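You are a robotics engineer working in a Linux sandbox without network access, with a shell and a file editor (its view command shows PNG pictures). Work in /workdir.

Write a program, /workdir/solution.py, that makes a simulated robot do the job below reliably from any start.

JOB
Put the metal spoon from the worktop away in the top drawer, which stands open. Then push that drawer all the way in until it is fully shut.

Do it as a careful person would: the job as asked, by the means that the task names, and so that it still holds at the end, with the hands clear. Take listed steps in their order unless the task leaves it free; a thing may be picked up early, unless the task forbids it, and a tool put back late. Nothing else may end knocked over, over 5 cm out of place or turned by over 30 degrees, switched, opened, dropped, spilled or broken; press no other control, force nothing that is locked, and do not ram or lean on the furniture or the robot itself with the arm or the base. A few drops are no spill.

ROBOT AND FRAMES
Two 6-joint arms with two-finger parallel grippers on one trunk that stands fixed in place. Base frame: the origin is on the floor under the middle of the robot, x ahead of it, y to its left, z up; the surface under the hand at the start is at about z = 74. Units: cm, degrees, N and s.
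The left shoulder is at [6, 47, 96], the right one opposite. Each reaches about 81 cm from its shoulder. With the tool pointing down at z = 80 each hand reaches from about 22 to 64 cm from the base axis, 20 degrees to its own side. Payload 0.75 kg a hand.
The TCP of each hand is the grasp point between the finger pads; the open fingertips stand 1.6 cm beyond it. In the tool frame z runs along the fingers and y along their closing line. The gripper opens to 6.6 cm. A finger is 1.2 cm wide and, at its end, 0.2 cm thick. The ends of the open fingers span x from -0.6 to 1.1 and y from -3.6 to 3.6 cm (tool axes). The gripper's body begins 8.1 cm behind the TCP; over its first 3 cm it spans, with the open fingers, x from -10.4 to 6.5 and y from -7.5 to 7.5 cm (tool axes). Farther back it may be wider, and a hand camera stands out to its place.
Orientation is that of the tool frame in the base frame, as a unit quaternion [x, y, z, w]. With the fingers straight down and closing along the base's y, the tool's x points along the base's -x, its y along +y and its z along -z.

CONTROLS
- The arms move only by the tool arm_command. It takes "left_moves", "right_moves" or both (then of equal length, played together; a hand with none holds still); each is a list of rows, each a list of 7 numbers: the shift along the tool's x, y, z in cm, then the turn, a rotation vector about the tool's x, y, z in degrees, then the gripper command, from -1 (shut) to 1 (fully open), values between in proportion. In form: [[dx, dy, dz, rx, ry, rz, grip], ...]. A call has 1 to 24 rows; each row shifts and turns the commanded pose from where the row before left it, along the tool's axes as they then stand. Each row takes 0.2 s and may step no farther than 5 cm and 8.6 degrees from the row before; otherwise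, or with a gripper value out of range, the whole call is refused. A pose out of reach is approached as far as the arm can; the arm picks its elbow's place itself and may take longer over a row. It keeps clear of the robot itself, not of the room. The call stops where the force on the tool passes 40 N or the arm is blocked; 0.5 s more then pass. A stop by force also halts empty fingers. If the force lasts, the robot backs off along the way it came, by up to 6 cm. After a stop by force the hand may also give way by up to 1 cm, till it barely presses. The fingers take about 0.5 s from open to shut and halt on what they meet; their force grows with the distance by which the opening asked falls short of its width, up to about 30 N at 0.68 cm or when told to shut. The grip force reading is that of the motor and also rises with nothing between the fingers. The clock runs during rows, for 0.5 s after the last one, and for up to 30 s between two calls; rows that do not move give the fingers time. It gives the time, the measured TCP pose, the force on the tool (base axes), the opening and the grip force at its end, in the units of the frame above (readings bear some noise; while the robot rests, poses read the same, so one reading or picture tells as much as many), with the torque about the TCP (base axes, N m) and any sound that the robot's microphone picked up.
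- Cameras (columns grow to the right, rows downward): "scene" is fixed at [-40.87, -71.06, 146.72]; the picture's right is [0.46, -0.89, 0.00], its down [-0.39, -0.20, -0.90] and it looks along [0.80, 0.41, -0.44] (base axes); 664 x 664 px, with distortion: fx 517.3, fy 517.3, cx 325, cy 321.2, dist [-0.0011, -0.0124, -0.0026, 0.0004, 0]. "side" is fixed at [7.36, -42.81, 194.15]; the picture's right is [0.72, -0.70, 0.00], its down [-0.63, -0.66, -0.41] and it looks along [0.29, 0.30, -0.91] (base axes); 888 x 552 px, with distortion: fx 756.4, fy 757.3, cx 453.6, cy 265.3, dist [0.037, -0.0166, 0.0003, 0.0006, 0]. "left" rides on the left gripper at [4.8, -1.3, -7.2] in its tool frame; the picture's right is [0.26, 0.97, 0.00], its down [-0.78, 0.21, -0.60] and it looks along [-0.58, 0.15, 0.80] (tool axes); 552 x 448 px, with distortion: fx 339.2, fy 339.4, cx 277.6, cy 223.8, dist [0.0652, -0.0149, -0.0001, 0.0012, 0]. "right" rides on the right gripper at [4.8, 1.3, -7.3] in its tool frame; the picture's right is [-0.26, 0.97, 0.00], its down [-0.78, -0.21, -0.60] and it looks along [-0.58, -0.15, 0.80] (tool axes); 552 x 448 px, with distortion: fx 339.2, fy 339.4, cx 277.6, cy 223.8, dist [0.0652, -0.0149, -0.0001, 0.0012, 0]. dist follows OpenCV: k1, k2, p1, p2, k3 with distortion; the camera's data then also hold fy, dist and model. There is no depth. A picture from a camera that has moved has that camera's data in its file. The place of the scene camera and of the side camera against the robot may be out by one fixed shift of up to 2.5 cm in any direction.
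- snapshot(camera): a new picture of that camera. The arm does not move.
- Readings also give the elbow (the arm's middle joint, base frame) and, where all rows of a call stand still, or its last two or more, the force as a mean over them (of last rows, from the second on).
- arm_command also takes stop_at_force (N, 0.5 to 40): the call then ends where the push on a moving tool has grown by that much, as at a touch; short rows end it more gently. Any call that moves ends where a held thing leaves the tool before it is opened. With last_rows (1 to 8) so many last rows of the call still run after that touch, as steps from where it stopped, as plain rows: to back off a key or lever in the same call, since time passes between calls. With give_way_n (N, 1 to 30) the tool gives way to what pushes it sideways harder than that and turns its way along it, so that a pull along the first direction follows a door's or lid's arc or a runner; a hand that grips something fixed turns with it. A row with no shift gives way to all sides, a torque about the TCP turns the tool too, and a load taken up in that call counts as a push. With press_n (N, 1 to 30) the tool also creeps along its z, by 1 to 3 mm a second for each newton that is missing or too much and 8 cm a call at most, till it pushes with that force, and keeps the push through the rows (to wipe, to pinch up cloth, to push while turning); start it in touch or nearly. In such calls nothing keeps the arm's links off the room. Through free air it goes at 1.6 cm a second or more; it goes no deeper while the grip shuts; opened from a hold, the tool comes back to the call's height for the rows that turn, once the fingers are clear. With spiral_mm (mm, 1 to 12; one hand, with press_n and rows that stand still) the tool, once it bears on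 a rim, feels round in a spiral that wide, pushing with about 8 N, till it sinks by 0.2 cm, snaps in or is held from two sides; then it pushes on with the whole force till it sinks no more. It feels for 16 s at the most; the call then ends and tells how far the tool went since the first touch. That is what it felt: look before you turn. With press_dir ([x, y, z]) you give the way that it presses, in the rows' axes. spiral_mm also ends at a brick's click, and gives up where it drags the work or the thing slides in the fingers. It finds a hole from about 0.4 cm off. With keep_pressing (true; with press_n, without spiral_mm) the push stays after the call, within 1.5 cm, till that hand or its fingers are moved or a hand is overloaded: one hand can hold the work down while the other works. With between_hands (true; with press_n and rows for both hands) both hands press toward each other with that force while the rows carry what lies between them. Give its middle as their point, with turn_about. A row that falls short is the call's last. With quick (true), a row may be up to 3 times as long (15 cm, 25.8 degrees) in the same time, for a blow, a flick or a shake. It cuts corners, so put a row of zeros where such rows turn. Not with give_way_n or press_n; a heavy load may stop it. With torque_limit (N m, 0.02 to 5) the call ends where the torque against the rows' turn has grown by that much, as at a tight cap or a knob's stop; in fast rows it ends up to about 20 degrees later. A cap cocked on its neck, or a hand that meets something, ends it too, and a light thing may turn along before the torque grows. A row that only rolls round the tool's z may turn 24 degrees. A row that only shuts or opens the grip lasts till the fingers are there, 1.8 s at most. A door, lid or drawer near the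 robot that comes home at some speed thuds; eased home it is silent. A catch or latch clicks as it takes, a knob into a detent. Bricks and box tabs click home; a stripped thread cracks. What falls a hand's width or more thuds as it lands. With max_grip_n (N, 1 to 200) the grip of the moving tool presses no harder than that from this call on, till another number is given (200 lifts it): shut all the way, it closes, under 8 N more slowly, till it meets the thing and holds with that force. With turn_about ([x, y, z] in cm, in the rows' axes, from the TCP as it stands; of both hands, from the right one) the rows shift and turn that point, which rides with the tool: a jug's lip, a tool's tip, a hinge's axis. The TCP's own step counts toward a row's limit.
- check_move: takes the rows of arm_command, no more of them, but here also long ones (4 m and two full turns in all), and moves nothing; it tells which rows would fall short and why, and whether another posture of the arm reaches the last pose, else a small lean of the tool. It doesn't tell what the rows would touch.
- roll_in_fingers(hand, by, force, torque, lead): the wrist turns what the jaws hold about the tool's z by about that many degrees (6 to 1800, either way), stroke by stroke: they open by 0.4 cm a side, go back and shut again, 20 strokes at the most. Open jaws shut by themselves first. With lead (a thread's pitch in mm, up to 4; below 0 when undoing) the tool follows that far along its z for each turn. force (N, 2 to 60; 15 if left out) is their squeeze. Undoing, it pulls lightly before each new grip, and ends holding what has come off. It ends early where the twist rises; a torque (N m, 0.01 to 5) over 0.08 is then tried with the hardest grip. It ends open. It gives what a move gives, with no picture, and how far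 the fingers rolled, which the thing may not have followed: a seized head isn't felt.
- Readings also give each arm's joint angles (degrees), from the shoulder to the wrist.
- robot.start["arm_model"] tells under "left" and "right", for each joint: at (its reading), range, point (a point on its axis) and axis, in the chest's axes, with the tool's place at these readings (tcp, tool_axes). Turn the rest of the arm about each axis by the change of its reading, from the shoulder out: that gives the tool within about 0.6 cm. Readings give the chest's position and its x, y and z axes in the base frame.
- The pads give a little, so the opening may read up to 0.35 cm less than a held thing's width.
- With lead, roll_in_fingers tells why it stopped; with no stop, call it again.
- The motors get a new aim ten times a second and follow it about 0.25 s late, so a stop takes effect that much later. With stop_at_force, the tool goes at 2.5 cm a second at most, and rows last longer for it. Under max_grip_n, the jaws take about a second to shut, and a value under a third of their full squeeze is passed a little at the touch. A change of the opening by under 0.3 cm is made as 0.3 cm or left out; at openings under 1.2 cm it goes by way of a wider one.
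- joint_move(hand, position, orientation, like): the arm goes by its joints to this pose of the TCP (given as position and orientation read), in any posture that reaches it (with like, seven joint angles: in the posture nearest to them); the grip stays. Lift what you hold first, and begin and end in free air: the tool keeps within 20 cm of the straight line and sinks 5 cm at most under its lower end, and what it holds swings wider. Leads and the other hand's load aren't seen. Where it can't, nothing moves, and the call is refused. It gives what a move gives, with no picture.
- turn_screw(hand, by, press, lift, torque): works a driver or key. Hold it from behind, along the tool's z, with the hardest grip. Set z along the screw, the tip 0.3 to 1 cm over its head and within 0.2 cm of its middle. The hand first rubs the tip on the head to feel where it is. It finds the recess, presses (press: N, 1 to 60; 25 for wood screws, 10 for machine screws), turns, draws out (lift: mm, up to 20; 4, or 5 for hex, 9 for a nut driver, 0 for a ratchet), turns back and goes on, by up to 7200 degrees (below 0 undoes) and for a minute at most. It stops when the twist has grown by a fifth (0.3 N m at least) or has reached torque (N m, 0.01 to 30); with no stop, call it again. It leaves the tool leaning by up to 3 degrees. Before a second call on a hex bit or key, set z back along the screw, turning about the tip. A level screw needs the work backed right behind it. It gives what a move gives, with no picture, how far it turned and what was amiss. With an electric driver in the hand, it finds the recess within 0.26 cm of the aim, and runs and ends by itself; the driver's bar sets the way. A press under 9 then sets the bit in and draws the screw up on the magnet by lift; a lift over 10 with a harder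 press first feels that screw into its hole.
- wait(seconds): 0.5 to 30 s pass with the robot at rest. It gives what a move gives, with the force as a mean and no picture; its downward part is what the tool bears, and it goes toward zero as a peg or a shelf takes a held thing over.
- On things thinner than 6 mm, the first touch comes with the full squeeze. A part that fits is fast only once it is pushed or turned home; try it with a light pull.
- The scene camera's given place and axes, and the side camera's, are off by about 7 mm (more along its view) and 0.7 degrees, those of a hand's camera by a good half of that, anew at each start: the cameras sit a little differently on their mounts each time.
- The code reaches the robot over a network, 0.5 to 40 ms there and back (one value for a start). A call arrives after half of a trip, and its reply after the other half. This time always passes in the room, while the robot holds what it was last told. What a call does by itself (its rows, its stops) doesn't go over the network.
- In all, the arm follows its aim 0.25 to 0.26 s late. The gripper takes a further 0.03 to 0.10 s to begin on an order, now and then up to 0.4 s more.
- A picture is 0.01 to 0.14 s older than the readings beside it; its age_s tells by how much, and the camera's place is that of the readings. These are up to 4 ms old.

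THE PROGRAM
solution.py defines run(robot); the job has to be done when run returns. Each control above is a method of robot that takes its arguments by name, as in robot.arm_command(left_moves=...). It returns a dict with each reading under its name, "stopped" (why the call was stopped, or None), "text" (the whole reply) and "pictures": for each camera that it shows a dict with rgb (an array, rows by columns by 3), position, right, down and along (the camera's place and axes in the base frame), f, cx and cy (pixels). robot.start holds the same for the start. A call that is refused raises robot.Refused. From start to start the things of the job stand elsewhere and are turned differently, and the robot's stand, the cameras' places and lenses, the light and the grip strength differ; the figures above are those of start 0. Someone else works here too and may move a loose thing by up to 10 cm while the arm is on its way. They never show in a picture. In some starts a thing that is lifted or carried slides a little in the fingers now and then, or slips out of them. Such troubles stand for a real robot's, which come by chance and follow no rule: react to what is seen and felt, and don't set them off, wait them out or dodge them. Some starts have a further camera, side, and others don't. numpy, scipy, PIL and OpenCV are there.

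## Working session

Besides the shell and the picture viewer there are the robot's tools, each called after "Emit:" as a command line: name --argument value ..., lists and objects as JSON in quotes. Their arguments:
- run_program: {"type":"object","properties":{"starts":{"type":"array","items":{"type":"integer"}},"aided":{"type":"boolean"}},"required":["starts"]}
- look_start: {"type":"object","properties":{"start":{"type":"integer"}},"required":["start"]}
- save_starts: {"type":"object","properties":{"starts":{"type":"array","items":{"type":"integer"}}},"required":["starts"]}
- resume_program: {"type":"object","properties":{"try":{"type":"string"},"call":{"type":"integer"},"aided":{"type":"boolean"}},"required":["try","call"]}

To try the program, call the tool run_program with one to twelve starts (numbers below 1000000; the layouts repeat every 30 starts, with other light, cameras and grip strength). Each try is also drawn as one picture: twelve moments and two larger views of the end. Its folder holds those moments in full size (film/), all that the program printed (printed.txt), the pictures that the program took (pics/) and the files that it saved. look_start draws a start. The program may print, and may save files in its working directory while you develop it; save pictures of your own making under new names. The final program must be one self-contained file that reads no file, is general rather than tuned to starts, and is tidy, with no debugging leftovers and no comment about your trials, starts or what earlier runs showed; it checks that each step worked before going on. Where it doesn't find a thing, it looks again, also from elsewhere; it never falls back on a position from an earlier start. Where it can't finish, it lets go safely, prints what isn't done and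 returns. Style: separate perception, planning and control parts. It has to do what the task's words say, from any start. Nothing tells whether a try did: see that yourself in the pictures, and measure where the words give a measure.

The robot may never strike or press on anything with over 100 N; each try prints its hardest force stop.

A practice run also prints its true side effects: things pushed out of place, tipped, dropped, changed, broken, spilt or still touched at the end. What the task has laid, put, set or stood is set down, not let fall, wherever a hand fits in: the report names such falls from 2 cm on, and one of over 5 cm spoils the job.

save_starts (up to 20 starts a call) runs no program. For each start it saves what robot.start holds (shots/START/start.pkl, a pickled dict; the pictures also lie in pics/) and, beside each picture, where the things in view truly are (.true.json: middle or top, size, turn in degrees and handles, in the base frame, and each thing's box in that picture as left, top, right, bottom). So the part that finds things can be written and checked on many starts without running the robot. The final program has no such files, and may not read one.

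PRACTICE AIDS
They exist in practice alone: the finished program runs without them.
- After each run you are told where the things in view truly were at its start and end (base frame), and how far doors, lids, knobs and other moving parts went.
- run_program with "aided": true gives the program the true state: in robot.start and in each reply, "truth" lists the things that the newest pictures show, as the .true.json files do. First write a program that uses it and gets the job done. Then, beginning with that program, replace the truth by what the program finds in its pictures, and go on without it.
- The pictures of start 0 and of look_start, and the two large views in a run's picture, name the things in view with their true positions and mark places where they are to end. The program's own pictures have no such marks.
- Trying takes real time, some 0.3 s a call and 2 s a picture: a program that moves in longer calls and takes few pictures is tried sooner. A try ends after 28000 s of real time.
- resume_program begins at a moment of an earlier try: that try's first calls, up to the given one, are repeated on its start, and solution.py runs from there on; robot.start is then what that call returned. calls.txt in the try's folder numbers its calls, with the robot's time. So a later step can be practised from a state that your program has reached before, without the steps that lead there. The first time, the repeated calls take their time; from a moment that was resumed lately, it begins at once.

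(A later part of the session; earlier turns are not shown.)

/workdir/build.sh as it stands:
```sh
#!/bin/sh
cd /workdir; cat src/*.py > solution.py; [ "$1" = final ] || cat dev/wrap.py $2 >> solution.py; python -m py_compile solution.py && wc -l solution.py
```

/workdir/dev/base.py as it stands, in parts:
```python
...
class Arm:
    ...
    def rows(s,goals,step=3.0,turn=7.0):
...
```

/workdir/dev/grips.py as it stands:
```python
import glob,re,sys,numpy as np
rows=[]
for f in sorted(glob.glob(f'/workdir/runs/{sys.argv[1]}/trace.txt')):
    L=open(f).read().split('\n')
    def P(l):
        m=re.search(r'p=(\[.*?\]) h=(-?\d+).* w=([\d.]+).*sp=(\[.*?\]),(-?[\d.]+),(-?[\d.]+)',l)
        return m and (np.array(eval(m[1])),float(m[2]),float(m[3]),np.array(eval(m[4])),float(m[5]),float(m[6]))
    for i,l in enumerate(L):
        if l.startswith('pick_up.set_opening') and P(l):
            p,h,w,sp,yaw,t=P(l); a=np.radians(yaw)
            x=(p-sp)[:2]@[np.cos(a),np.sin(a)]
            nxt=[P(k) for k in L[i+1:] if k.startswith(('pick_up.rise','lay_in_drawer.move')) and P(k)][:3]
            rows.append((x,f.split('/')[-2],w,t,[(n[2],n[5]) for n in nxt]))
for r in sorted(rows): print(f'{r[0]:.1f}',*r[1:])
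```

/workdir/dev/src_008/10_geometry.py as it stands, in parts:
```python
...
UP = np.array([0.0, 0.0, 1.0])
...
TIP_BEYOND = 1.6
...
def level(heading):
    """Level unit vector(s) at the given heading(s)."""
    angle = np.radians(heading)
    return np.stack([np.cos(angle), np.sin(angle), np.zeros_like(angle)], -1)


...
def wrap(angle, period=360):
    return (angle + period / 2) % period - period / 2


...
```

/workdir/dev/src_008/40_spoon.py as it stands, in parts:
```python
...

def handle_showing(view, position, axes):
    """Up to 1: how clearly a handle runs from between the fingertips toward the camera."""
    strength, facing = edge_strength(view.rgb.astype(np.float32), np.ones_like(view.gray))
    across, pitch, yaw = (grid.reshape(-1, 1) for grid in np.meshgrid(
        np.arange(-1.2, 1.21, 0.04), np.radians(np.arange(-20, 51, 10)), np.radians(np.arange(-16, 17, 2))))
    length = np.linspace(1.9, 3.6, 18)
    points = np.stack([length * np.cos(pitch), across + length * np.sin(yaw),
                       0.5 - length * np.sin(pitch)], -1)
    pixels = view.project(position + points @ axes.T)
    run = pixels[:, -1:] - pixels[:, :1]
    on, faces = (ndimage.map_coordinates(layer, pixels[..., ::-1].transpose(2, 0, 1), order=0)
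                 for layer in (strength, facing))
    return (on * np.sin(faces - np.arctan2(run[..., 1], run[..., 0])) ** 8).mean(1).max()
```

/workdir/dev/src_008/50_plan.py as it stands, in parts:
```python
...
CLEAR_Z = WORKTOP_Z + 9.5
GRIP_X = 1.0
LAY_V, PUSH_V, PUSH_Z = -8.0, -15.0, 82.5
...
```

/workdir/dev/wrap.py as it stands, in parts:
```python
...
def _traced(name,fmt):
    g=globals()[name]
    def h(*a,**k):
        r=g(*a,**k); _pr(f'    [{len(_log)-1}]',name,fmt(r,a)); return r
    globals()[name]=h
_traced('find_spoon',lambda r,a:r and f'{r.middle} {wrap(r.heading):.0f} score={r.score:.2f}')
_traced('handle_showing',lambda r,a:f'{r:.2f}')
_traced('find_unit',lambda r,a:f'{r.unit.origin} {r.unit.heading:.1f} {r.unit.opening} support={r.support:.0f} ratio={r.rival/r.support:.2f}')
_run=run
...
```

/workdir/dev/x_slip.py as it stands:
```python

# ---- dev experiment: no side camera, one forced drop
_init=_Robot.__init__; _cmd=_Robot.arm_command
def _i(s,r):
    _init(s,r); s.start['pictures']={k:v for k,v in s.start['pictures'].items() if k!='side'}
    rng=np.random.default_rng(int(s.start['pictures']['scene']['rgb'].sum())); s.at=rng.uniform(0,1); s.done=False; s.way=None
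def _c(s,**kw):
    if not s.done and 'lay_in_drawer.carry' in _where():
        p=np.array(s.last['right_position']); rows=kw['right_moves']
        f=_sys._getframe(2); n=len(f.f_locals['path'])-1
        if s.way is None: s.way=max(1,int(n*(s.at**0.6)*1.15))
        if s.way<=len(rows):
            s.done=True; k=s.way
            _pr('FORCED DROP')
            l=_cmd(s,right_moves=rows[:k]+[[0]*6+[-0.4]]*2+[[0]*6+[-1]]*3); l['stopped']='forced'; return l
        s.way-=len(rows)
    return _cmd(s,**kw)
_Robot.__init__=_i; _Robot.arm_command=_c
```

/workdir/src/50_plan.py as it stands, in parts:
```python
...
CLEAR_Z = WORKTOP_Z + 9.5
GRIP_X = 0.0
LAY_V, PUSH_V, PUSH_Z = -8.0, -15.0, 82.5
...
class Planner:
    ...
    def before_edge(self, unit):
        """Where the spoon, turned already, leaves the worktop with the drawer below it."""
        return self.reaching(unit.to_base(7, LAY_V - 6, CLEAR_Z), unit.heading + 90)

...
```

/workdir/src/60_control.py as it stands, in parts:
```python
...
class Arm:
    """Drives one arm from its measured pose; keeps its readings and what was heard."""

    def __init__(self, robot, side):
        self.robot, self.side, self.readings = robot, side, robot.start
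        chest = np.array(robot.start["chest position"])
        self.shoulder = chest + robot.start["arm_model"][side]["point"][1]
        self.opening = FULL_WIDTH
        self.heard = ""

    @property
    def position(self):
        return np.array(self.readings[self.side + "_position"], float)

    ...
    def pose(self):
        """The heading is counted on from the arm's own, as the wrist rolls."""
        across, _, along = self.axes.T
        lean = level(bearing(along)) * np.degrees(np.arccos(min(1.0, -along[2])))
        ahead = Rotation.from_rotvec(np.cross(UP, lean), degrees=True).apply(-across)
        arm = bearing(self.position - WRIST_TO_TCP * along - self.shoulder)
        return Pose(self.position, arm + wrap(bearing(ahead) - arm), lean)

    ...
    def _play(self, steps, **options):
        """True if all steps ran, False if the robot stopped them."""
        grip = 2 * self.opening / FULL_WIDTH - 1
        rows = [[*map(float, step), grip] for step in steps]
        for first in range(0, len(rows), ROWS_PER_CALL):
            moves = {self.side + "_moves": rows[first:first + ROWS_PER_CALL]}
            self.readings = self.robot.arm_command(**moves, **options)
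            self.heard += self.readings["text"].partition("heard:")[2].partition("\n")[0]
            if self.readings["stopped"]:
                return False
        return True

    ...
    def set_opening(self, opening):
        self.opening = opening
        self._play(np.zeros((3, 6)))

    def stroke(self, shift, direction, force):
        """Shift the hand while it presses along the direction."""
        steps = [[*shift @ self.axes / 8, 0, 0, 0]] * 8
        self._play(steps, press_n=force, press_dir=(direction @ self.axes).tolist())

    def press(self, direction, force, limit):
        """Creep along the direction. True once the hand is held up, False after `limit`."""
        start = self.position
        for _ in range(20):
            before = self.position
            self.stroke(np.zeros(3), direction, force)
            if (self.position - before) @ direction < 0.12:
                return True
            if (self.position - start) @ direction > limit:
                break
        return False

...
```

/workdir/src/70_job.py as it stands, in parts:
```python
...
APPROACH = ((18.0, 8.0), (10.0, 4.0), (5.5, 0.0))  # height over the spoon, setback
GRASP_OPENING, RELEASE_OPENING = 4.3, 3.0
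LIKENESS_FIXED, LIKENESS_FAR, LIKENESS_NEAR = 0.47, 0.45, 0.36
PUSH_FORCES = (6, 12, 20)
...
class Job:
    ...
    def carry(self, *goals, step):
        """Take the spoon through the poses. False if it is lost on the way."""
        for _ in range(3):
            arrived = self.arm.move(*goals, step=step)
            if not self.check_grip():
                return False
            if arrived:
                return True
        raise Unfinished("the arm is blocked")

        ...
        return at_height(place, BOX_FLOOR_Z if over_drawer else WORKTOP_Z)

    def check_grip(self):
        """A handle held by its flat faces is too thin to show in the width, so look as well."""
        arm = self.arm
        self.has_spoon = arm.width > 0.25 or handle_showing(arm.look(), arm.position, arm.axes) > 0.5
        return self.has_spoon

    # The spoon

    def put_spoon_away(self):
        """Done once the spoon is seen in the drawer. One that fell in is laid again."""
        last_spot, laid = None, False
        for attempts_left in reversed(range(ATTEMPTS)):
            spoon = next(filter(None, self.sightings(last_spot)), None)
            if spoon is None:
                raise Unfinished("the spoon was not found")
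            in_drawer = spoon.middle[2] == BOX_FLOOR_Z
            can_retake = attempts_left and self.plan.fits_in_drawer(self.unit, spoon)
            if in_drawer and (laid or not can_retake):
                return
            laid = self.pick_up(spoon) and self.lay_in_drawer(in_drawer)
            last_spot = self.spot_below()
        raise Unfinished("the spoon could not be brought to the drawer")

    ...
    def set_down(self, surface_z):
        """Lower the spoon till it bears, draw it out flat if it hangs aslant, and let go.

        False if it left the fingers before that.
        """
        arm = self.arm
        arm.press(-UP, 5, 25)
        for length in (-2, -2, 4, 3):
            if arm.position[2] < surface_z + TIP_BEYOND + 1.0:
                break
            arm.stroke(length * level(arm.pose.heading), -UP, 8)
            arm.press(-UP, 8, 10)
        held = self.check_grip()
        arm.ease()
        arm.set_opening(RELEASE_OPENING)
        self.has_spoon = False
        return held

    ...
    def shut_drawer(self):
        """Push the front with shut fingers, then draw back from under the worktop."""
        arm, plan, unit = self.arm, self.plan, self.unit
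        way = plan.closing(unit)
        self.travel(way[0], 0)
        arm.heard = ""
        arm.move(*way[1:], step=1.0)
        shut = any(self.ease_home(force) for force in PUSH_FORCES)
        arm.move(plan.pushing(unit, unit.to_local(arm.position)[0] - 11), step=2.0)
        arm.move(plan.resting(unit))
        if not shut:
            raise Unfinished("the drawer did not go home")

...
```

View /workdir/v/a.png

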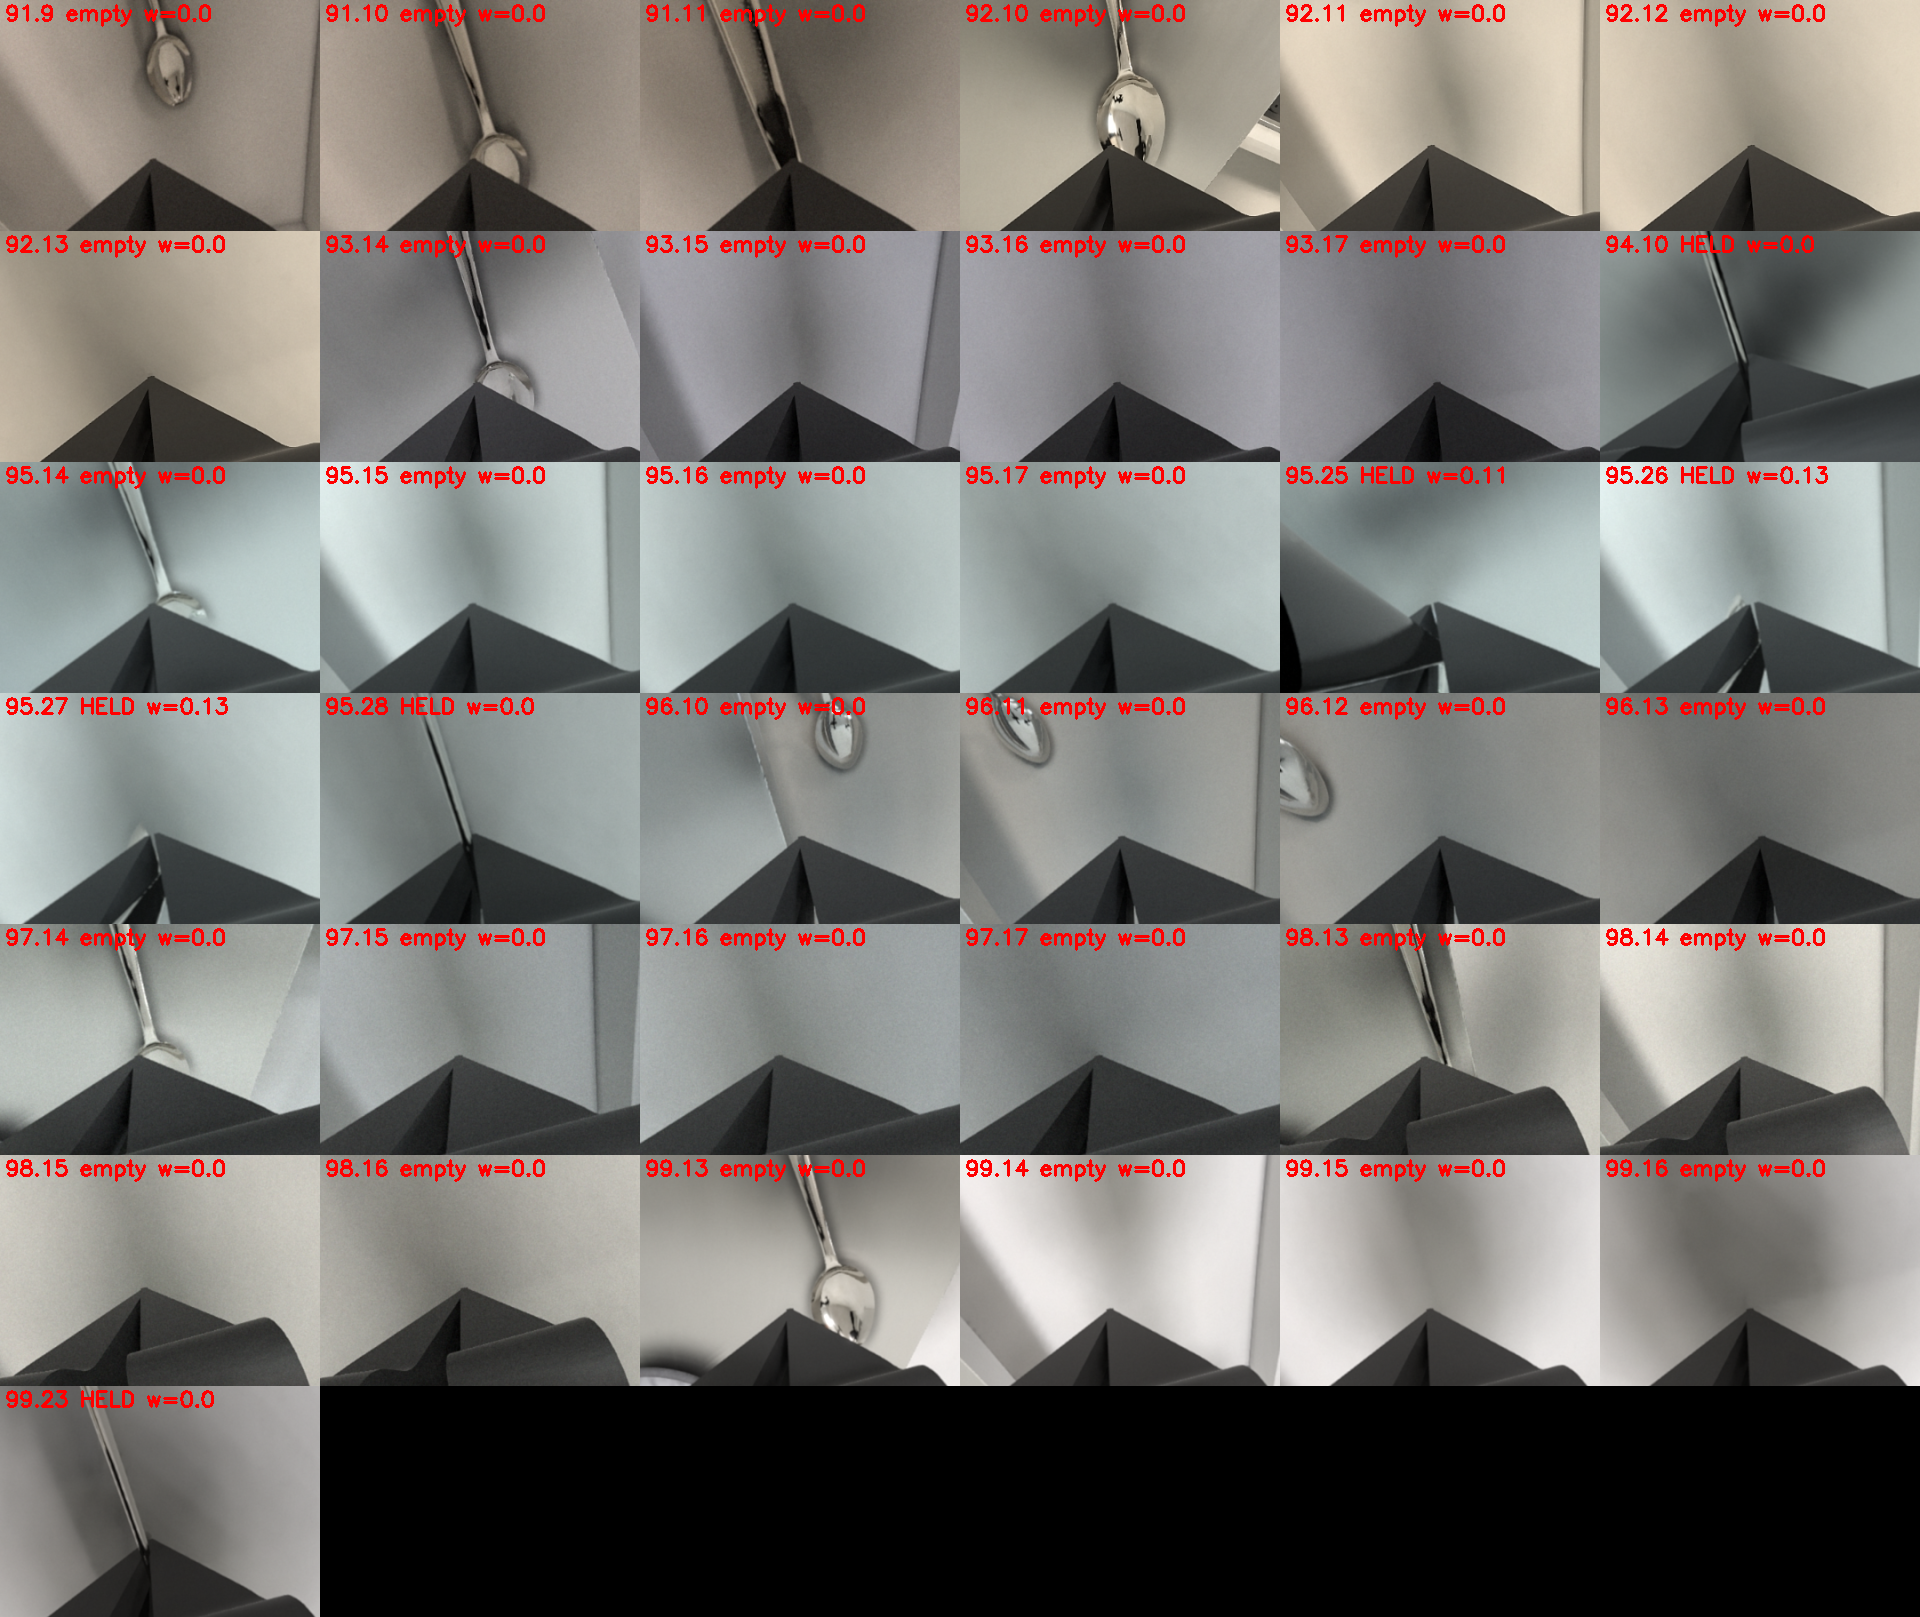

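```bash
cd /workdir && sed -i "s/('pick_up.rise','lay_in_drawer.move')/('pick_up.rise','lay_in_drawer.move','pick_up.carry','lay_in_drawer.carry')/" dev/grips.py && python dev/grips.py '0[01][09]*'; grep -h 'shut_drawer' runs/0*/trace.txt | grep -o ' w=[-0-9.]*' | sort | uniq -c; sed -n '/pick_up.ease/,$p' runs/010_start94/trace.txt | cut -c1-170; sed -n '/\[27\]/,/\[29\]/p' runs/010_start95/trace.txt | cut -c1-170;
```

```text
-1.3 009_start85 0.74 0.0 [(0.74, 3.0), (0.74, 5.0), (0.74, 6.0)]
-1.2 010_start97 0.71 6.0 [(0.71, 4.0), (0.7, 7.0), (0.7, 11.0)]
-1.0 010_start98 0.72 2.0 [(0.72, 5.0), (0.0, 0.0), (0.0, 0.0)]
-0.7 009_start80 0.68 2.0 [(0.65, 4.0), (0.65, 9.0), (0.65, 2.0)]
-0.4 009_start82 0.57 12.0 [(0.55, 10.0), (0.55, 8.0), (0.55, 8.0)]
-0.1 010_start98 0.49 13.0 [(0.49, 13.0), (0.49, 14.0), (0.49, 16.0)]
-0.1 009_start79 0.5 9.0 [(0.5, 11.0), (0.5, 8.0), (0.5, 9.0)]
-0.0 009_start77 0.54 16.0 [(0.54, 18.0), (0.5, 15.0), (0.5, 15.0)]
-0.0 010_start97 0.56 16.0 [(0.56, 15.0), (0.0, 14.0), (0.0, 14.0)]
-0.0 009_start88 0.48 7.0 [(0.48, 6.0), (0.48, 9.0), (0.48, 9.0)]
0.1 010_start90 0.48 17.0 [(0.48, 20.0)]
0.2 010_start99 0.44 14.0 [(0.63, 51.0), (0.42, 41.0), (0.42, 50.0)]
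0.3 010_start95 0.42 23.0 [(0.42, 25.0), (0.0, 14.0), (0.0, 14.0)]
0.3 010_start94 0.45 0.0 [(0.42, 59.0)]
0.4 010_start92 0.44 0.0 [(0.44, 2.0), (0.44, 2.0), (0.44, 1.0)]
0.4 010_start96 0.45 5.0 [(0.5, 54.0), (0.4, 56.0), (0.0, 156.0)]
0.4 010_start92 0.44 4.0 [(0.52, 41.0), (0.0, 14.0), (0.0, 14.0)]
0.4 009_start86 0.46 6.0 [(0.46, 3.0), (0.46, 3.0), (0.46, 3.0)]
0.5 010_start95 0.42 11.0 [(0.11, 94.0), (0.13, 97.0), (0.13, 95.0)]
0.5 009_start89 0.43 14.0 [(0.43, 15.0), (0.43, 13.0), (0.43, 14.0)]
0.5 009_start74 0.48 2.0 [(0.46, 2.0), (0.46, 4.0), (0.46, 4.0)]
0.7 010_start93 0.4 21.0 [(0.4, 23.0), (0.39, 20.0), (0.39, 22.0)]
0.8 010_start93 0.42 0.0 [(0.42, 4.0), (0.42, 3.0), (0.0, 0.0)]
0.9 009_start73 0.44 0.0 [(0.44, 4.0), (0.44, 8.0), (0.44, 8.0)]
0.9 010_start99 0.4 16.0 [(0.4, 20.0), (0.0, 14.0), (0.0, 14.0)]
1.0 009_start76 0.36 14.0 [(0.36, 13.0), (0.6, 71.0), (0.54, 66.0)]
1.4 009_start75 0.33 2.0 [(0.33, 3.0), (0.33, 8.0), (0.33, 3.0)]
1.5 010_start91 0.32 12.0 [(0.32, 13.0), (0.32, 16.0), (0.32, 21.0)]
    527  w=0.0
pick_up.ease                 t=26.3 p=[43.04, -46.42, 92.63] h=10 ln=0 F=[-9. -1. -1.] w=4.29 q7=-9 dr=32.0 sp=[42.7, -46.5, 91.9],10.0,0 
pick_up.set_opening          t=27.6 p=[43.04, -46.42, 92.62] h=10 ln=0 F=[-2. -1.  0.] w=0.45 q7=-9 dr=32.0 sp=[42.7, -46.5, 91.9],10.0,0 
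pick_up.carry.move           t=29.4 p=[42.93, -46.46, 99.16] h=10 ln=2 F=[-3. -0. -9.] w=0.42 q7=-9 dr=32.0 sp=[42.3, -46.7, 99.0],6.0,59 
FORCED DROP
give_up.set_down.press       t=31.6 p=[43.29, -46.45, 98.76] h=10 ln=0 F=[12.  0. 11.] w=0.42 q7=-9 dr=32.0 sp=[42.7, -46.7, 98.5],6.0,56 
give_up.set_down.press       t=33.7 p=[43.23, -46.47, 98.53] h=10 ln=0 F=[10. -0. 10.] w=0.42 q7=-9 dr=32.0 sp=[42.6, -46.7, 98.3],7.0,54 
give_up.set_down.press       t=35.9 p=[43.21, -46.46, 98.03] h=10 ln=0 F=[ 7. -1. 11.] w=0.38 q7=-9 dr=32.0 sp=[42.6, -46.7, 97.7],7.0,49 
give_up.set_down.press       t=38.0 p=[43.18, -46.46, 97.6] h=10 ln=1 F=[ 5. -1. 11.] w=0.38 q7=-9 dr=32.0 sp=[42.5, -46.7, 97.2],6.0,46 
give_up.set_down.press       t=40.2 p=[43.23, -46.46, 97.27] h=10 ln=1 F=[ 3. -1. 11.] w=0.38 q7=-9 dr=32.0 sp=[42.6, -46.7, 96.9],6.0,43 
give_up.set_down.press       t=42.3 p=[43.21, -46.45, 96.91] h=10 ln=1 F=[ 3. -1. 10.] w=0.38 q7=-9 dr=32.0 sp=[42.6, -46.7, 96.4],6.0,41 
give_up.set_down.press       t=44.5 p=[43.19, -46.43, 96.47] h=10 ln=1 F=[ 3. -0.  9.] w=0.38 q7=-9 dr=32.0 sp=[42.6, -46.7, 96.0],6.0,39 
give_up.set_down.press       t=46.6 p=[43.28, -46.43, 96.2] h=10 ln=1 F=[ 2.  0. 10.] w=0.35 q7=-9 dr=32.0 sp=[42.7, -46.7, 95.7],6.0,39 
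give_up.set_down.press       t=48.8 p=[43.24, -46.38, 95.9] h=10 ln=1 F=[3. 1. 9.] w=0.32 q7=-9 dr=32.0 sp=[42.7, -46.7, 95.4],5.0,41 
give_up.set_down.press       t=50.9 p=[43.23, -46.39, 94.85] h=10 ln=1 F=[ 4. -1. 10.] w=0.0 q7=-9 dr=32.0 sp=[42.8, -46.9, 94.9],0.0,95 
give_up.set_down.press       t=53.1 p=[43.24, -46.37, 94.59] h=10 ln=1 F=[-0. -0. 10.] w=0.0 q7=-9 dr=32.0 sp=[42.8, -46.9, 94.6],1.0,97 
give_up.set_down.press       t=55.2 p=[43.22, -46.39, 94.35] h=10 ln=1 F=[ 3.  0. 10.] w=0.0 q7=-9 dr=32.0 sp=[42.8, -46.9, 94.3],1.0,97 
give_up.set_down.press       t=57.4 p=[43.24, -46.4, 94.05] h=10 ln=1 F=[ 3. -1. 10.] w=0.0 q7=-9 dr=32.0 sp=[42.8, -46.9, 94.0],1.0,96 
give_up.set_down.press       t=59.5 p=[43.24, -46.4, 93.87] h=10 ln=1 F=[ 3.  0. 11.] w=0.0 q7=-9 dr=32.0 sp=[42.8, -46.9, 93.8],1.0,96 
give_up.set_down.press       t=61.7 p=[43.25, -46.39, 93.77] h=10 ln=1 F=[ 2. -1. 10.] w=0.0 q7=-9 dr=32.0 sp=[42.8, -46.9, 93.7],1.0,96 
give_up.set_down             t=63.8 p=[41.84, -46.57, 92.63] h=10 ln=2 F=[19.  1. 15.] w=0.0 q7=-9 dr=32.0 sp=[41.3, -47.1, 92.5],1.0,89 
give_up.set_down.press       t=66.0 p=[41.79, -46.58, 92.63] h=10 ln=2 F=[16.  2. 15.] w=0.0 q7=-9 dr=32.0 sp=[41.3, -47.1, 92.5],1.0,88 
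    [10] handle_showing 0.99
give_up.set_down.ease        t=66.8 p=[41.56, -46.62, 92.63] h=10 ln=1 F=[9. 2. 7.] w=0.0 q7=-9 dr=32.0 sp=[41.0, -47.1, 92.5],1.0,88 
give_up.set_down.set_opening t=69.0 p=[41.6, -46.7, 92.64] h=10 ln=1 F=[ 2. -1. -0.] w=3.01 q7=-9 dr=32.0 sp=[41.2, -47.8, 91.9],-9.0,7 
give_up.rise.move            t=70.8 p=[40.99, -46.74, 98.83] h=10 ln=3 F=[-1.  0. -9.] w=3.01 q7=-10 dr=32.0 sp=[41.2, -47.7, 91.9],-9.0,14 
    [27] handle_showing 0.95
lay_in_drawer.set_down.press t=95.0 p=[44.04, -12.14, 85.43] h=45 ln=1 F=[4. 4. 7.] w=0.13 q7=-2 dr=31.61 sp=[44.2, -11.8, 85.3],25.0,96 
lay_in_drawer.set_down.press t=97.1 p=[44.01, -12.11, 85.13] h=45 ln=1 F=[2. 3. 9.] w=0.13 q7=-2 dr=31.6 sp=[44.1, -11.8, 85.0],26.0,96 
lay_in_drawer.set_down.press t=99.2 p=[44.03, -12.08, 84.92] h=45 ln=1 F=[3. 2. 8.] w=0.13 q7=-2 dr=31.6 sp=[44.1, -11.8, 84.8],26.0,97 
lay_in_drawer.set_down.press t=101.3 p=[44.01, -12.07, 84.87] h=45 ln=1 F=[ 2.  1. 10.] w=0.13 q7=-2 dr=31.6 sp=[44.1, -11.8, 84.8],26.0,97 
lay_in_drawer.set_down       t=103.4 p=[42.35, -13.65, 82.64] h=45 ln=0 F=[10.  9.  2.] w=0.11 q7=-2 dr=31.6 sp=[42.4, -13.4, 82.5],31.0,93 
lay_in_drawer.set_down.press t=105.6 p=[42.54, -13.52, 81.29] h=45 ln=1 F=[-1. -1.  6.] w=0.11 q7=-2 dr=31.6 sp=[42.5, -13.3, 81.1],32.0,91 
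lay_in_drawer.set_down.press t=107.7 p=[42.63, -13.45, 79.35] h=45 ln=1 F=[2. 2. 7.] w=0.08 q7=-2 dr=31.6 sp=[42.6, -13.3, 79.2],32.0,92 
lay_in_drawer.set_down.press t=109.8 p=[42.68, -13.38, 78.21] h=45 ln=1 F=[-3. -2. 14.] w=0.0 q7=-2 dr=31.6 sp=[42.6, -13.3, 78.2],31.0,88 
lay_in_drawer.set_down.press t=111.9 p=[42.69, -13.38, 78.21] h=45 ln=1 F=[-2. -3. 12.] w=0.0 q7=-2 dr=31.6 sp=[42.6, -13.3, 78.2],31.0,88 
    [28] handle_showing 0.99
lay_in_drawer.set_down.ease  t=112.7 p=[42.68, -13.38, 78.21] h=45 ln=1 F=[-1. -2.  6.] w=0.0 q7=-2 dr=31.6 sp=[42.6, -13.3, 78.2],31.0,88 
lay_in_drawer.set_down.set_opening t=114.0 p=[42.21, -12.89, 78.22] h=45 ln=1 F=[-2.  2.  7.] w=2.96 q7=-2 dr=31.2 sp=[42.5, -12.8, 77.7],6.0,17 
travel.rise.move             t=117.5 p=[42.46, -13.47, 97.89] h=45 ln=3 F=[-1. -1. -9.] w=3.0 q7=-2 dr=31.2 sp=[42.5, -13.1, 77.7],9.0,17 
look_at.travel.move          t=119.0 p=[33.85, -21.16, 104.75] h=43 ln=1 F=[13. 11.  5.] w=6.59 q7=-0 dr=31.2 sp=[42.5, -13.1, 77.7],9.0,17 
    [29] find_spoon [ 42.37 -14.67  76.8 ] 10 score=0.67
```

```bash
cd /workdir && python - <<'E'
def sub(f,a,b):
    s=open(f).read(); assert s.count(a)==1,(f,a,s.count(a)); open(f,'w').write(s.replace(a,b))
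s=open('src/40_spoon.py').read(); open('src/40_spoon.py','w').write(s[:s.index('def handle_showing')])
sub('src/50_plan.py','GRIP_X = 0.0','GRIP_X = 1.0')
sub('src/50_plan.py','LAY_V - 6','LAY_V - 2')
f='src/60_control.py'
sub(f,'keeps its readings and what was heard','keeps its readings and what happened')
sub(f,'''        self.heard = ""

''','''        self.heard, self.was_stopped = "", False

    def forget_events(self):
        self.heard, self.was_stopped = "", False

''')
sub(f,'''            if self.readings["stopped"]:
''','''            if self.readings["stopped"]:
                self.was_stopped = True
''')
sub(f,'''    def press(self, direction, force, limit):
        """Creep along the direction. True once the hand is held up, False after `limit`."""
''','''    def press(self, direction, force, limit, least_gain=0.12):
        """Creep along the direction. True once the hand is held up, False after `limit`."""
''')
sub(f,'direction < 0.12:','direction < least_gain:')
f='src/70_job.py'
s=open(f).read(); a=s.index('    def check_grip'); b=s.index('    # The spoon\n')
open(f,'w').write(s[:a]+s[b:])
sub(f,'''    # The spoon
''','''    # The spoon

    def check_grip(self):
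        """A handle that has rolled flat shows no width, so a loss takes a stop or a thud too."""
        arm = self.arm
        if arm.width < EMPTY_WIDTH and (arm.was_stopped or "thud" in arm.heard):
            self.has_spoon = False
        return self.has_spoon
''')
sub(f,'''        if not self.check_grip():
            arm.set_opening(GRASP_OPENING)
            return False
''','''        if arm.width < EMPTY_WIDTH:
            arm.set_opening(GRASP_OPENING)
            return False
        self.has_spoon = True
        arm.forget_events()
''')
sub(f,'''        arm.press(-UP, 5, 25)
        for length in (-2, -2, 4, 3):
            if arm.position[2] < surface_z + TIP_BEYOND + 1.0:
                break
            arm.stroke(length * level(arm.pose.heading), -UP, 8)
            arm.press(-UP, 8, 10)
''','''        for length in FLATTENING_STROKES:
            arm.press(-UP, 5, 25, least_gain=0.9)
            if arm.position[2] < surface_z + TIP_BEYOND + 1.0 or not self.check_grip():
                break
            arm.stroke(length * level(arm.pose.heading), -UP, 8)
        arm.press(-UP, 6, 10)
''')
sub(f,'GRASP_OPENING, RELEASE_OPENING = 4.3, 3.0\n','GRASP_OPENING, RELEASE_OPENING, EMPTY_WIDTH = 4.3, 3.0, 0.06\nFLATTENING_STROKES = (-2, -2, -2, 5, 3)\n')
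sub(f,'        arm.heard = ""\n','        arm.forget_events()\n')
sub('dev/wrap.py',"_traced('handle_showing',lambda r,a:f'{r:.2f}')\n","")
sub('dev/x_slip.py',"l=_cmd(s,right_moves=rows[:k]+[[0]*6+[-0.4]]*2+[[0]*6+[-1]]*3)","_cmd(s,right_moves=rows[:k]); l=_cmd(s,right_moves=[[0]*6+[-0.4]]*2+[[0]*6+[-1]]*3)")
sub('dev/x_slip.py',"int(n*(s.at**0.6)*1.15)","int(n*(0.7+0.5*s.at))")
E
./build.sh "" dev/x_slip.py
```

```text
984 solution.py
```

Emit:
run_program --starts '[90,91,94,96,100,101,102,105,108,117]' --aided true

```text
start 90: the program ran to its end; ended at 122 s after 68 calls; force stops 0; side effects: none; picture: runs/011_start90/film.png
truly, at the start (base frame, cm): spoon middle [49.6, -40.2, 91.9], turned 140.0 degrees; top sink unit drawer inside top [58.4, -15.3, 76.8], turned -135.0 degrees; top sink unit drawer middle [53.7, -10.6, 78.7], slid to 32.0 (shut 0.0, open 47.5)
truly, at the end (base frame, cm): spoon middle [65.9, -37.1, 77.7], turned 48.0 degrees; top sink unit drawer middle [76.3, -33.3, 78.7], slid to -0.0 (shut 0.0, open 47.5)
truly, parts that move: top sink unit drawer slides from 0 (shut) to 475 (open) mm: 320 at the start, 0 to 320.8 on the way, -0 at the end; second sink unit drawer slides from 0 (shut) to 475 (open) mm: 0 at the start, 0 to 0 on the way, 0 at the end; third sink unit drawer slides from 0 (shut) to 475 (open) mm: 0 at the start, 0 to 0 on the way, 0 at the end
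The spoon lies in the top drawer, and the drawer is shut.

start 91: the program ran to its end; ended at 133 s after 70 calls; force stops 0; side effects: none; picture: runs/011_start91/film.png
truly, at the start (base frame, cm): spoon middle [48.6, -36.1, 91.9], turned -168.0 degrees; top sink unit drawer inside top [61.9, -11.8, 76.8], turned -135.0 degrees; top sink unit drawer middle [57.2, -7.1, 78.7], slid to 32.0 (shut 0.0, open 47.5)
truly, at the end (base frame, cm): spoon middle [69.2, -33.6, 77.7], turned 43.0 degrees; top sink unit drawer middle [79.9, -29.7, 78.7], slid to -0.0 (shut 0.0, open 47.5)
truly, parts that move: top sink unit drawer slides from 0 (shut) to 475 (open) mm: 320 at the start, -0 to 320.5 on the way, -0 at the end; second sink unit drawer slides from 0 (shut) to 475 (open) mm: 0 at the start, 0 to 0 on the way, 0 at the end; third sink unit drawer slides from 0 (shut) to 475 (open) mm: 0 at the start, 0 to 0 on the way, 0 at the end
The spoon lies in the top drawer, and the drawer is shut.

start 94: the program ran to its end; ended at 128 s after 72 calls; force stops 0; side effects: none; picture: runs/011_start94/film.png
truly, at the start (base frame, cm): spoon middle [42.7, -46.5, 91.9], turned 10.0 degrees; top sink unit drawer inside top [58.4, -15.3, 76.8], turned -135.0 degrees; top sink unit drawer middle [53.7, -10.6, 78.7], slid to 32.0 (shut 0.0, open 47.5)
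truly, at the end (base frame, cm): spoon middle [65.7, -35.7, 77.7], turned 47.0 degrees; top sink unit drawer middle [76.3, -33.3, 78.7], slid to -0.0 (shut 0.0, open 47.5)
truly, parts that move: top sink unit drawer slides from 0 (shut) to 475 (open) mm: 320 at the start, -0 to 320.3 on the way, -0 at the end; second sink unit drawer slides from 0 (shut) to 475 (open) mm: 0 at the start, 0 to 0 on the way, 0 at the end; third sink unit drawer slides from 0 (shut) to 475 (open) mm: 0 at the start, 0 to 0 on the way, 0 at the end
The spoon lies in the top drawer, and the drawer is shut.

start 96: the program ran to its end; ended at 149 s after 80 calls; force stops 0; side effects: none; picture: runs/011_start96/film.png
truly, at the start (base frame, cm): spoon middle [49.6, -40.4, 91.9], turned -100.0 degrees; top sink unit drawer inside top [58.4, -15.3, 76.8], turned -135.0 degrees; top sink unit drawer middle [53.7, -10.6, 78.7], slid to 32.0 (shut 0.0, open 47.5); tub of dish soap paste middle [62.6, -56.1, 92.7], turned -135.0 degrees
truly, at the end (base frame, cm): spoon middle [65.8, -36.8, 77.7], turned 52.0 degrees; top sink unit drawer middle [76.3, -33.3, 78.7], slid to -0.0 (shut 0.0, open 47.5)
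truly, parts that move: top sink unit drawer slides from 0 (shut) to 475 (open) mm: 320 at the start, -0 to 320 on the way, -0 at the end; second sink unit drawer slides from 0 (shut) to 475 (open) mm: 0 at the start, 0 to 0 on the way, 0 at the end; third sink unit drawer slides from 0 (shut) to 475 (open) mm: 0 at the start, 0 to 0 on the way, 0 at the end
The spoon lies in the top drawer, and the drawer is shut.

start 100: the program ran to its end; ended at 76 s after 40 calls; force stops 0; side effects: spoon was dropped, not set down; picture: runs/011_start100/film.png
truly, at the start (base frame, cm): spoon middle [48.9, -46.7, 91.9], turned 61.0 degrees; top sink unit drawer inside top [58.4, -15.3, 76.8], turned -135.0 degrees; top sink unit drawer middle [53.7, -10.6, 78.7], slid to 32.0 (shut 0.0, open 47.5); tub of dish soap paste middle [64.1, -48.5, 92.7], turned -135.0 degrees
truly, at the end (base frame, cm): spoon middle [71.2, -41.4, 77.7], turned 46.0 degrees; top sink unit drawer middle [76.3, -33.3, 78.7], slid to -0.0 (shut 0.0, open 47.5)
truly, parts that move: top sink unit drawer slides from 0 (shut) to 475 (open) mm: 320 at the start, -0 to 320 on the way, -0 at the end; tap spout turns from 0 (shut) to 60 (open) degrees: 0 at the start, 0 to 0 on the way, 0 at the end; second sink unit drawer slides from 0 (shut) to 475 (open) mm: 0 at the start, 0 to 0 on the way, 0 at the end; third sink unit drawer slides from 0 (shut) to 475 (open) mm: 0 at the start, 0 to 0 on the way, 0 at the end
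The spoon lies in the top drawer, and the drawer is shut.

start 101: the program ran to its end; ended at 130 s after 73 calls; force stops 0; side effects: none; picture: runs/011_start101/film.png
truly, at the start (base frame, cm): spoon middle [55.4, -41.6, 91.9], turned 113.0 degrees; top sink unit drawer inside top [58.4, -15.3, 76.8], turned -135.0 degrees; top sink unit drawer middle [53.7, -10.6, 78.7], slid to 32.0 (shut 0.0, open 47.5); tub of dish soap paste middle [69.3, -53.7, 92.7], turned -135.0 degrees; oven glove middle [78.7, -24.8, 92.4], turned -130.0 degrees
truly, at the end (base frame, cm): spoon middle [64.2, -37.6, 77.7], turned 43.0 degrees; top sink unit drawer middle [76.3, -33.3, 78.7], slid to -0.0 (shut 0.0, open 47.5)
truly, parts that move: top sink unit drawer slides from 0 (shut) to 475 (open) mm: 320 at the start, 0 to 320.1 on the way, -0 at the end; second sink unit drawer slides from 0 (shut) to 475 (open) mm: 0 at the start, 0 to 0 on the way, 0 at the end; third sink unit drawer slides from 0 (shut) to 475 (open) mm: 0 at the start, 0 to 0 on the way, 0 at the end
The spoon lies in the top drawer, and the drawer is shut.

start 102: the program ran to its end; ended at 74 s after 38 calls; force stops 0; side effects: spoon was dropped, not set down; picture: runs/011_start102/film.png
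truly, at the start (base frame, cm): spoon middle [40.5, -45.9, 91.9], turned -60.0 degrees; top sink unit drawer inside top [58.4, -15.3, 76.8], turned -135.0 degrees; top sink unit drawer middle [53.7, -10.6, 78.7], slid to 32.0 (shut 0.0, open 47.5)
truly, at the end (base frame, cm): spoon middle [68.2, -41.1, 77.7], turned 45.0 degrees; top sink unit drawer middle [76.3, -33.3, 78.7], slid to -0.0 (shut 0.0, open 47.5)
truly, parts that move: top sink unit drawer slides from 0 (shut) to 475 (open) mm: 320 at the start, -0 to 320 on the way, -0 at the end; second sink unit drawer slides from 0 (shut) to 475 (open) mm: 0 at the start, 0 to 0 on the way, 0 at the end; third sink unit drawer slides from 0 (shut) to 475 (open) mm: 0 at the start, 0 to 0 on the way, 0 at the end
The spoon lies in the top drawer, and the drawer is shut.

start 105: the program ran to its end; ended at 136 s after 81 calls; force stops 0; side effects: none; picture: runs/011_start105/film.png
truly, at the start (base frame, cm): spoon middle [52.0, -36.3, 91.9], turned -22.0 degrees; top sink unit drawer inside top [61.9, -11.8, 76.8], turned -135.0 degrees; top sink unit drawer middle [57.2, -7.1, 78.7], slid to 32.0 (shut 0.0, open 47.5)
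truly, at the end (base frame, cm): spoon middle [68.9, -32.3, 77.7], turned 46.0 degrees; top sink unit drawer middle [79.9, -29.7, 78.7], slid to -0.0 (shut 0.0, open 47.5)
truly, parts that move: top sink unit drawer slides from 0 (shut) to 475 (open) mm: 320 at the start, 0 to 320.9 on the way, -0 at the end; second sink unit drawer slides from 0 (shut) to 475 (open) mm: 0 at the start, 0 to 0 on the way, 0 at the end; tap spout turns from 0 (shut) to 60 (open) degrees: 0 at the start, 0 to 0 on the way, 0 at the end; third sink unit drawer slides from 0 (shut) to 475 (open) mm: 0 at the start, 0 to 0 on the way, 0 at the end
The spoon lies in the top drawer, and the drawer is shut.

start 108: the program ran to its end; ended at 133 s after 72 calls; force stops 0; side effects: none; picture: runs/011_start108/film.png
truly, at the start (base frame, cm): spoon middle [54.2, -43.9, 91.9], turned -102.0 degrees; top sink unit drawer inside top [61.9, -11.8, 76.8], turned -135.0 degrees; top sink unit drawer middle [57.2, -7.1, 78.7], slid to 32.0 (shut 0.0, open 47.5)
truly, at the end (base frame, cm): spoon middle [68.4, -33.9, 77.7], turned 44.0 degrees; top sink unit drawer middle [79.9, -29.7, 78.7], slid to -0.0 (shut 0.0, open 47.5)
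truly, parts that move: top sink unit drawer slides from 0 (shut) to 475 (open) mm: 320 at the start, -0 to 320 on the way, -0 at the end; second sink unit drawer slides from 0 (shut) to 475 (open) mm: 0 at the start, 0 to 0 on the way, 0 at the end; third sink unit drawer slides from 0 (shut) to 475 (open) mm: 0 at the start, 0 to 0 on the way, 0 at the end
The spoon lies in the top drawer, and the drawer is shut.

start 117: the program ran to its end; ended at 90 s after 47 calls; force stops 0; side effects: spoon was dropped, not set down; picture: runs/011_start117/film.png
truly, at the start (base frame, cm): spoon middle [51.1, -44.2, 91.9], turned -103.0 degrees; top sink unit drawer inside top [58.4, -15.3, 76.8], turned -135.0 degrees; top sink unit drawer middle [53.7, -10.6, 78.7], slid to 32.0 (shut 0.0, open 47.5)
truly, at the end (base frame, cm): spoon middle [68.1, -41.0, 77.7], turned 43.0 degrees; top sink unit drawer middle [76.3, -33.3, 78.7], slid to -0.0 (shut 0.0, open 47.5)
truly, parts that move: top sink unit drawer slides from 0 (shut) to 475 (open) mm: 320 at the start, -0 to 320 on the way, -0 at the end; second sink unit drawer slides from 0 (shut) to 475 (open) mm: 0 at the start, 0 to 0 on the way, 0 at the end; third sink unit drawer slides from 0 (shut) to 475 (open) mm: 0 at the start, 0 to 0 on the way, 0 at the end
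The spoon lies in the top drawer, and the drawer is shut.
```

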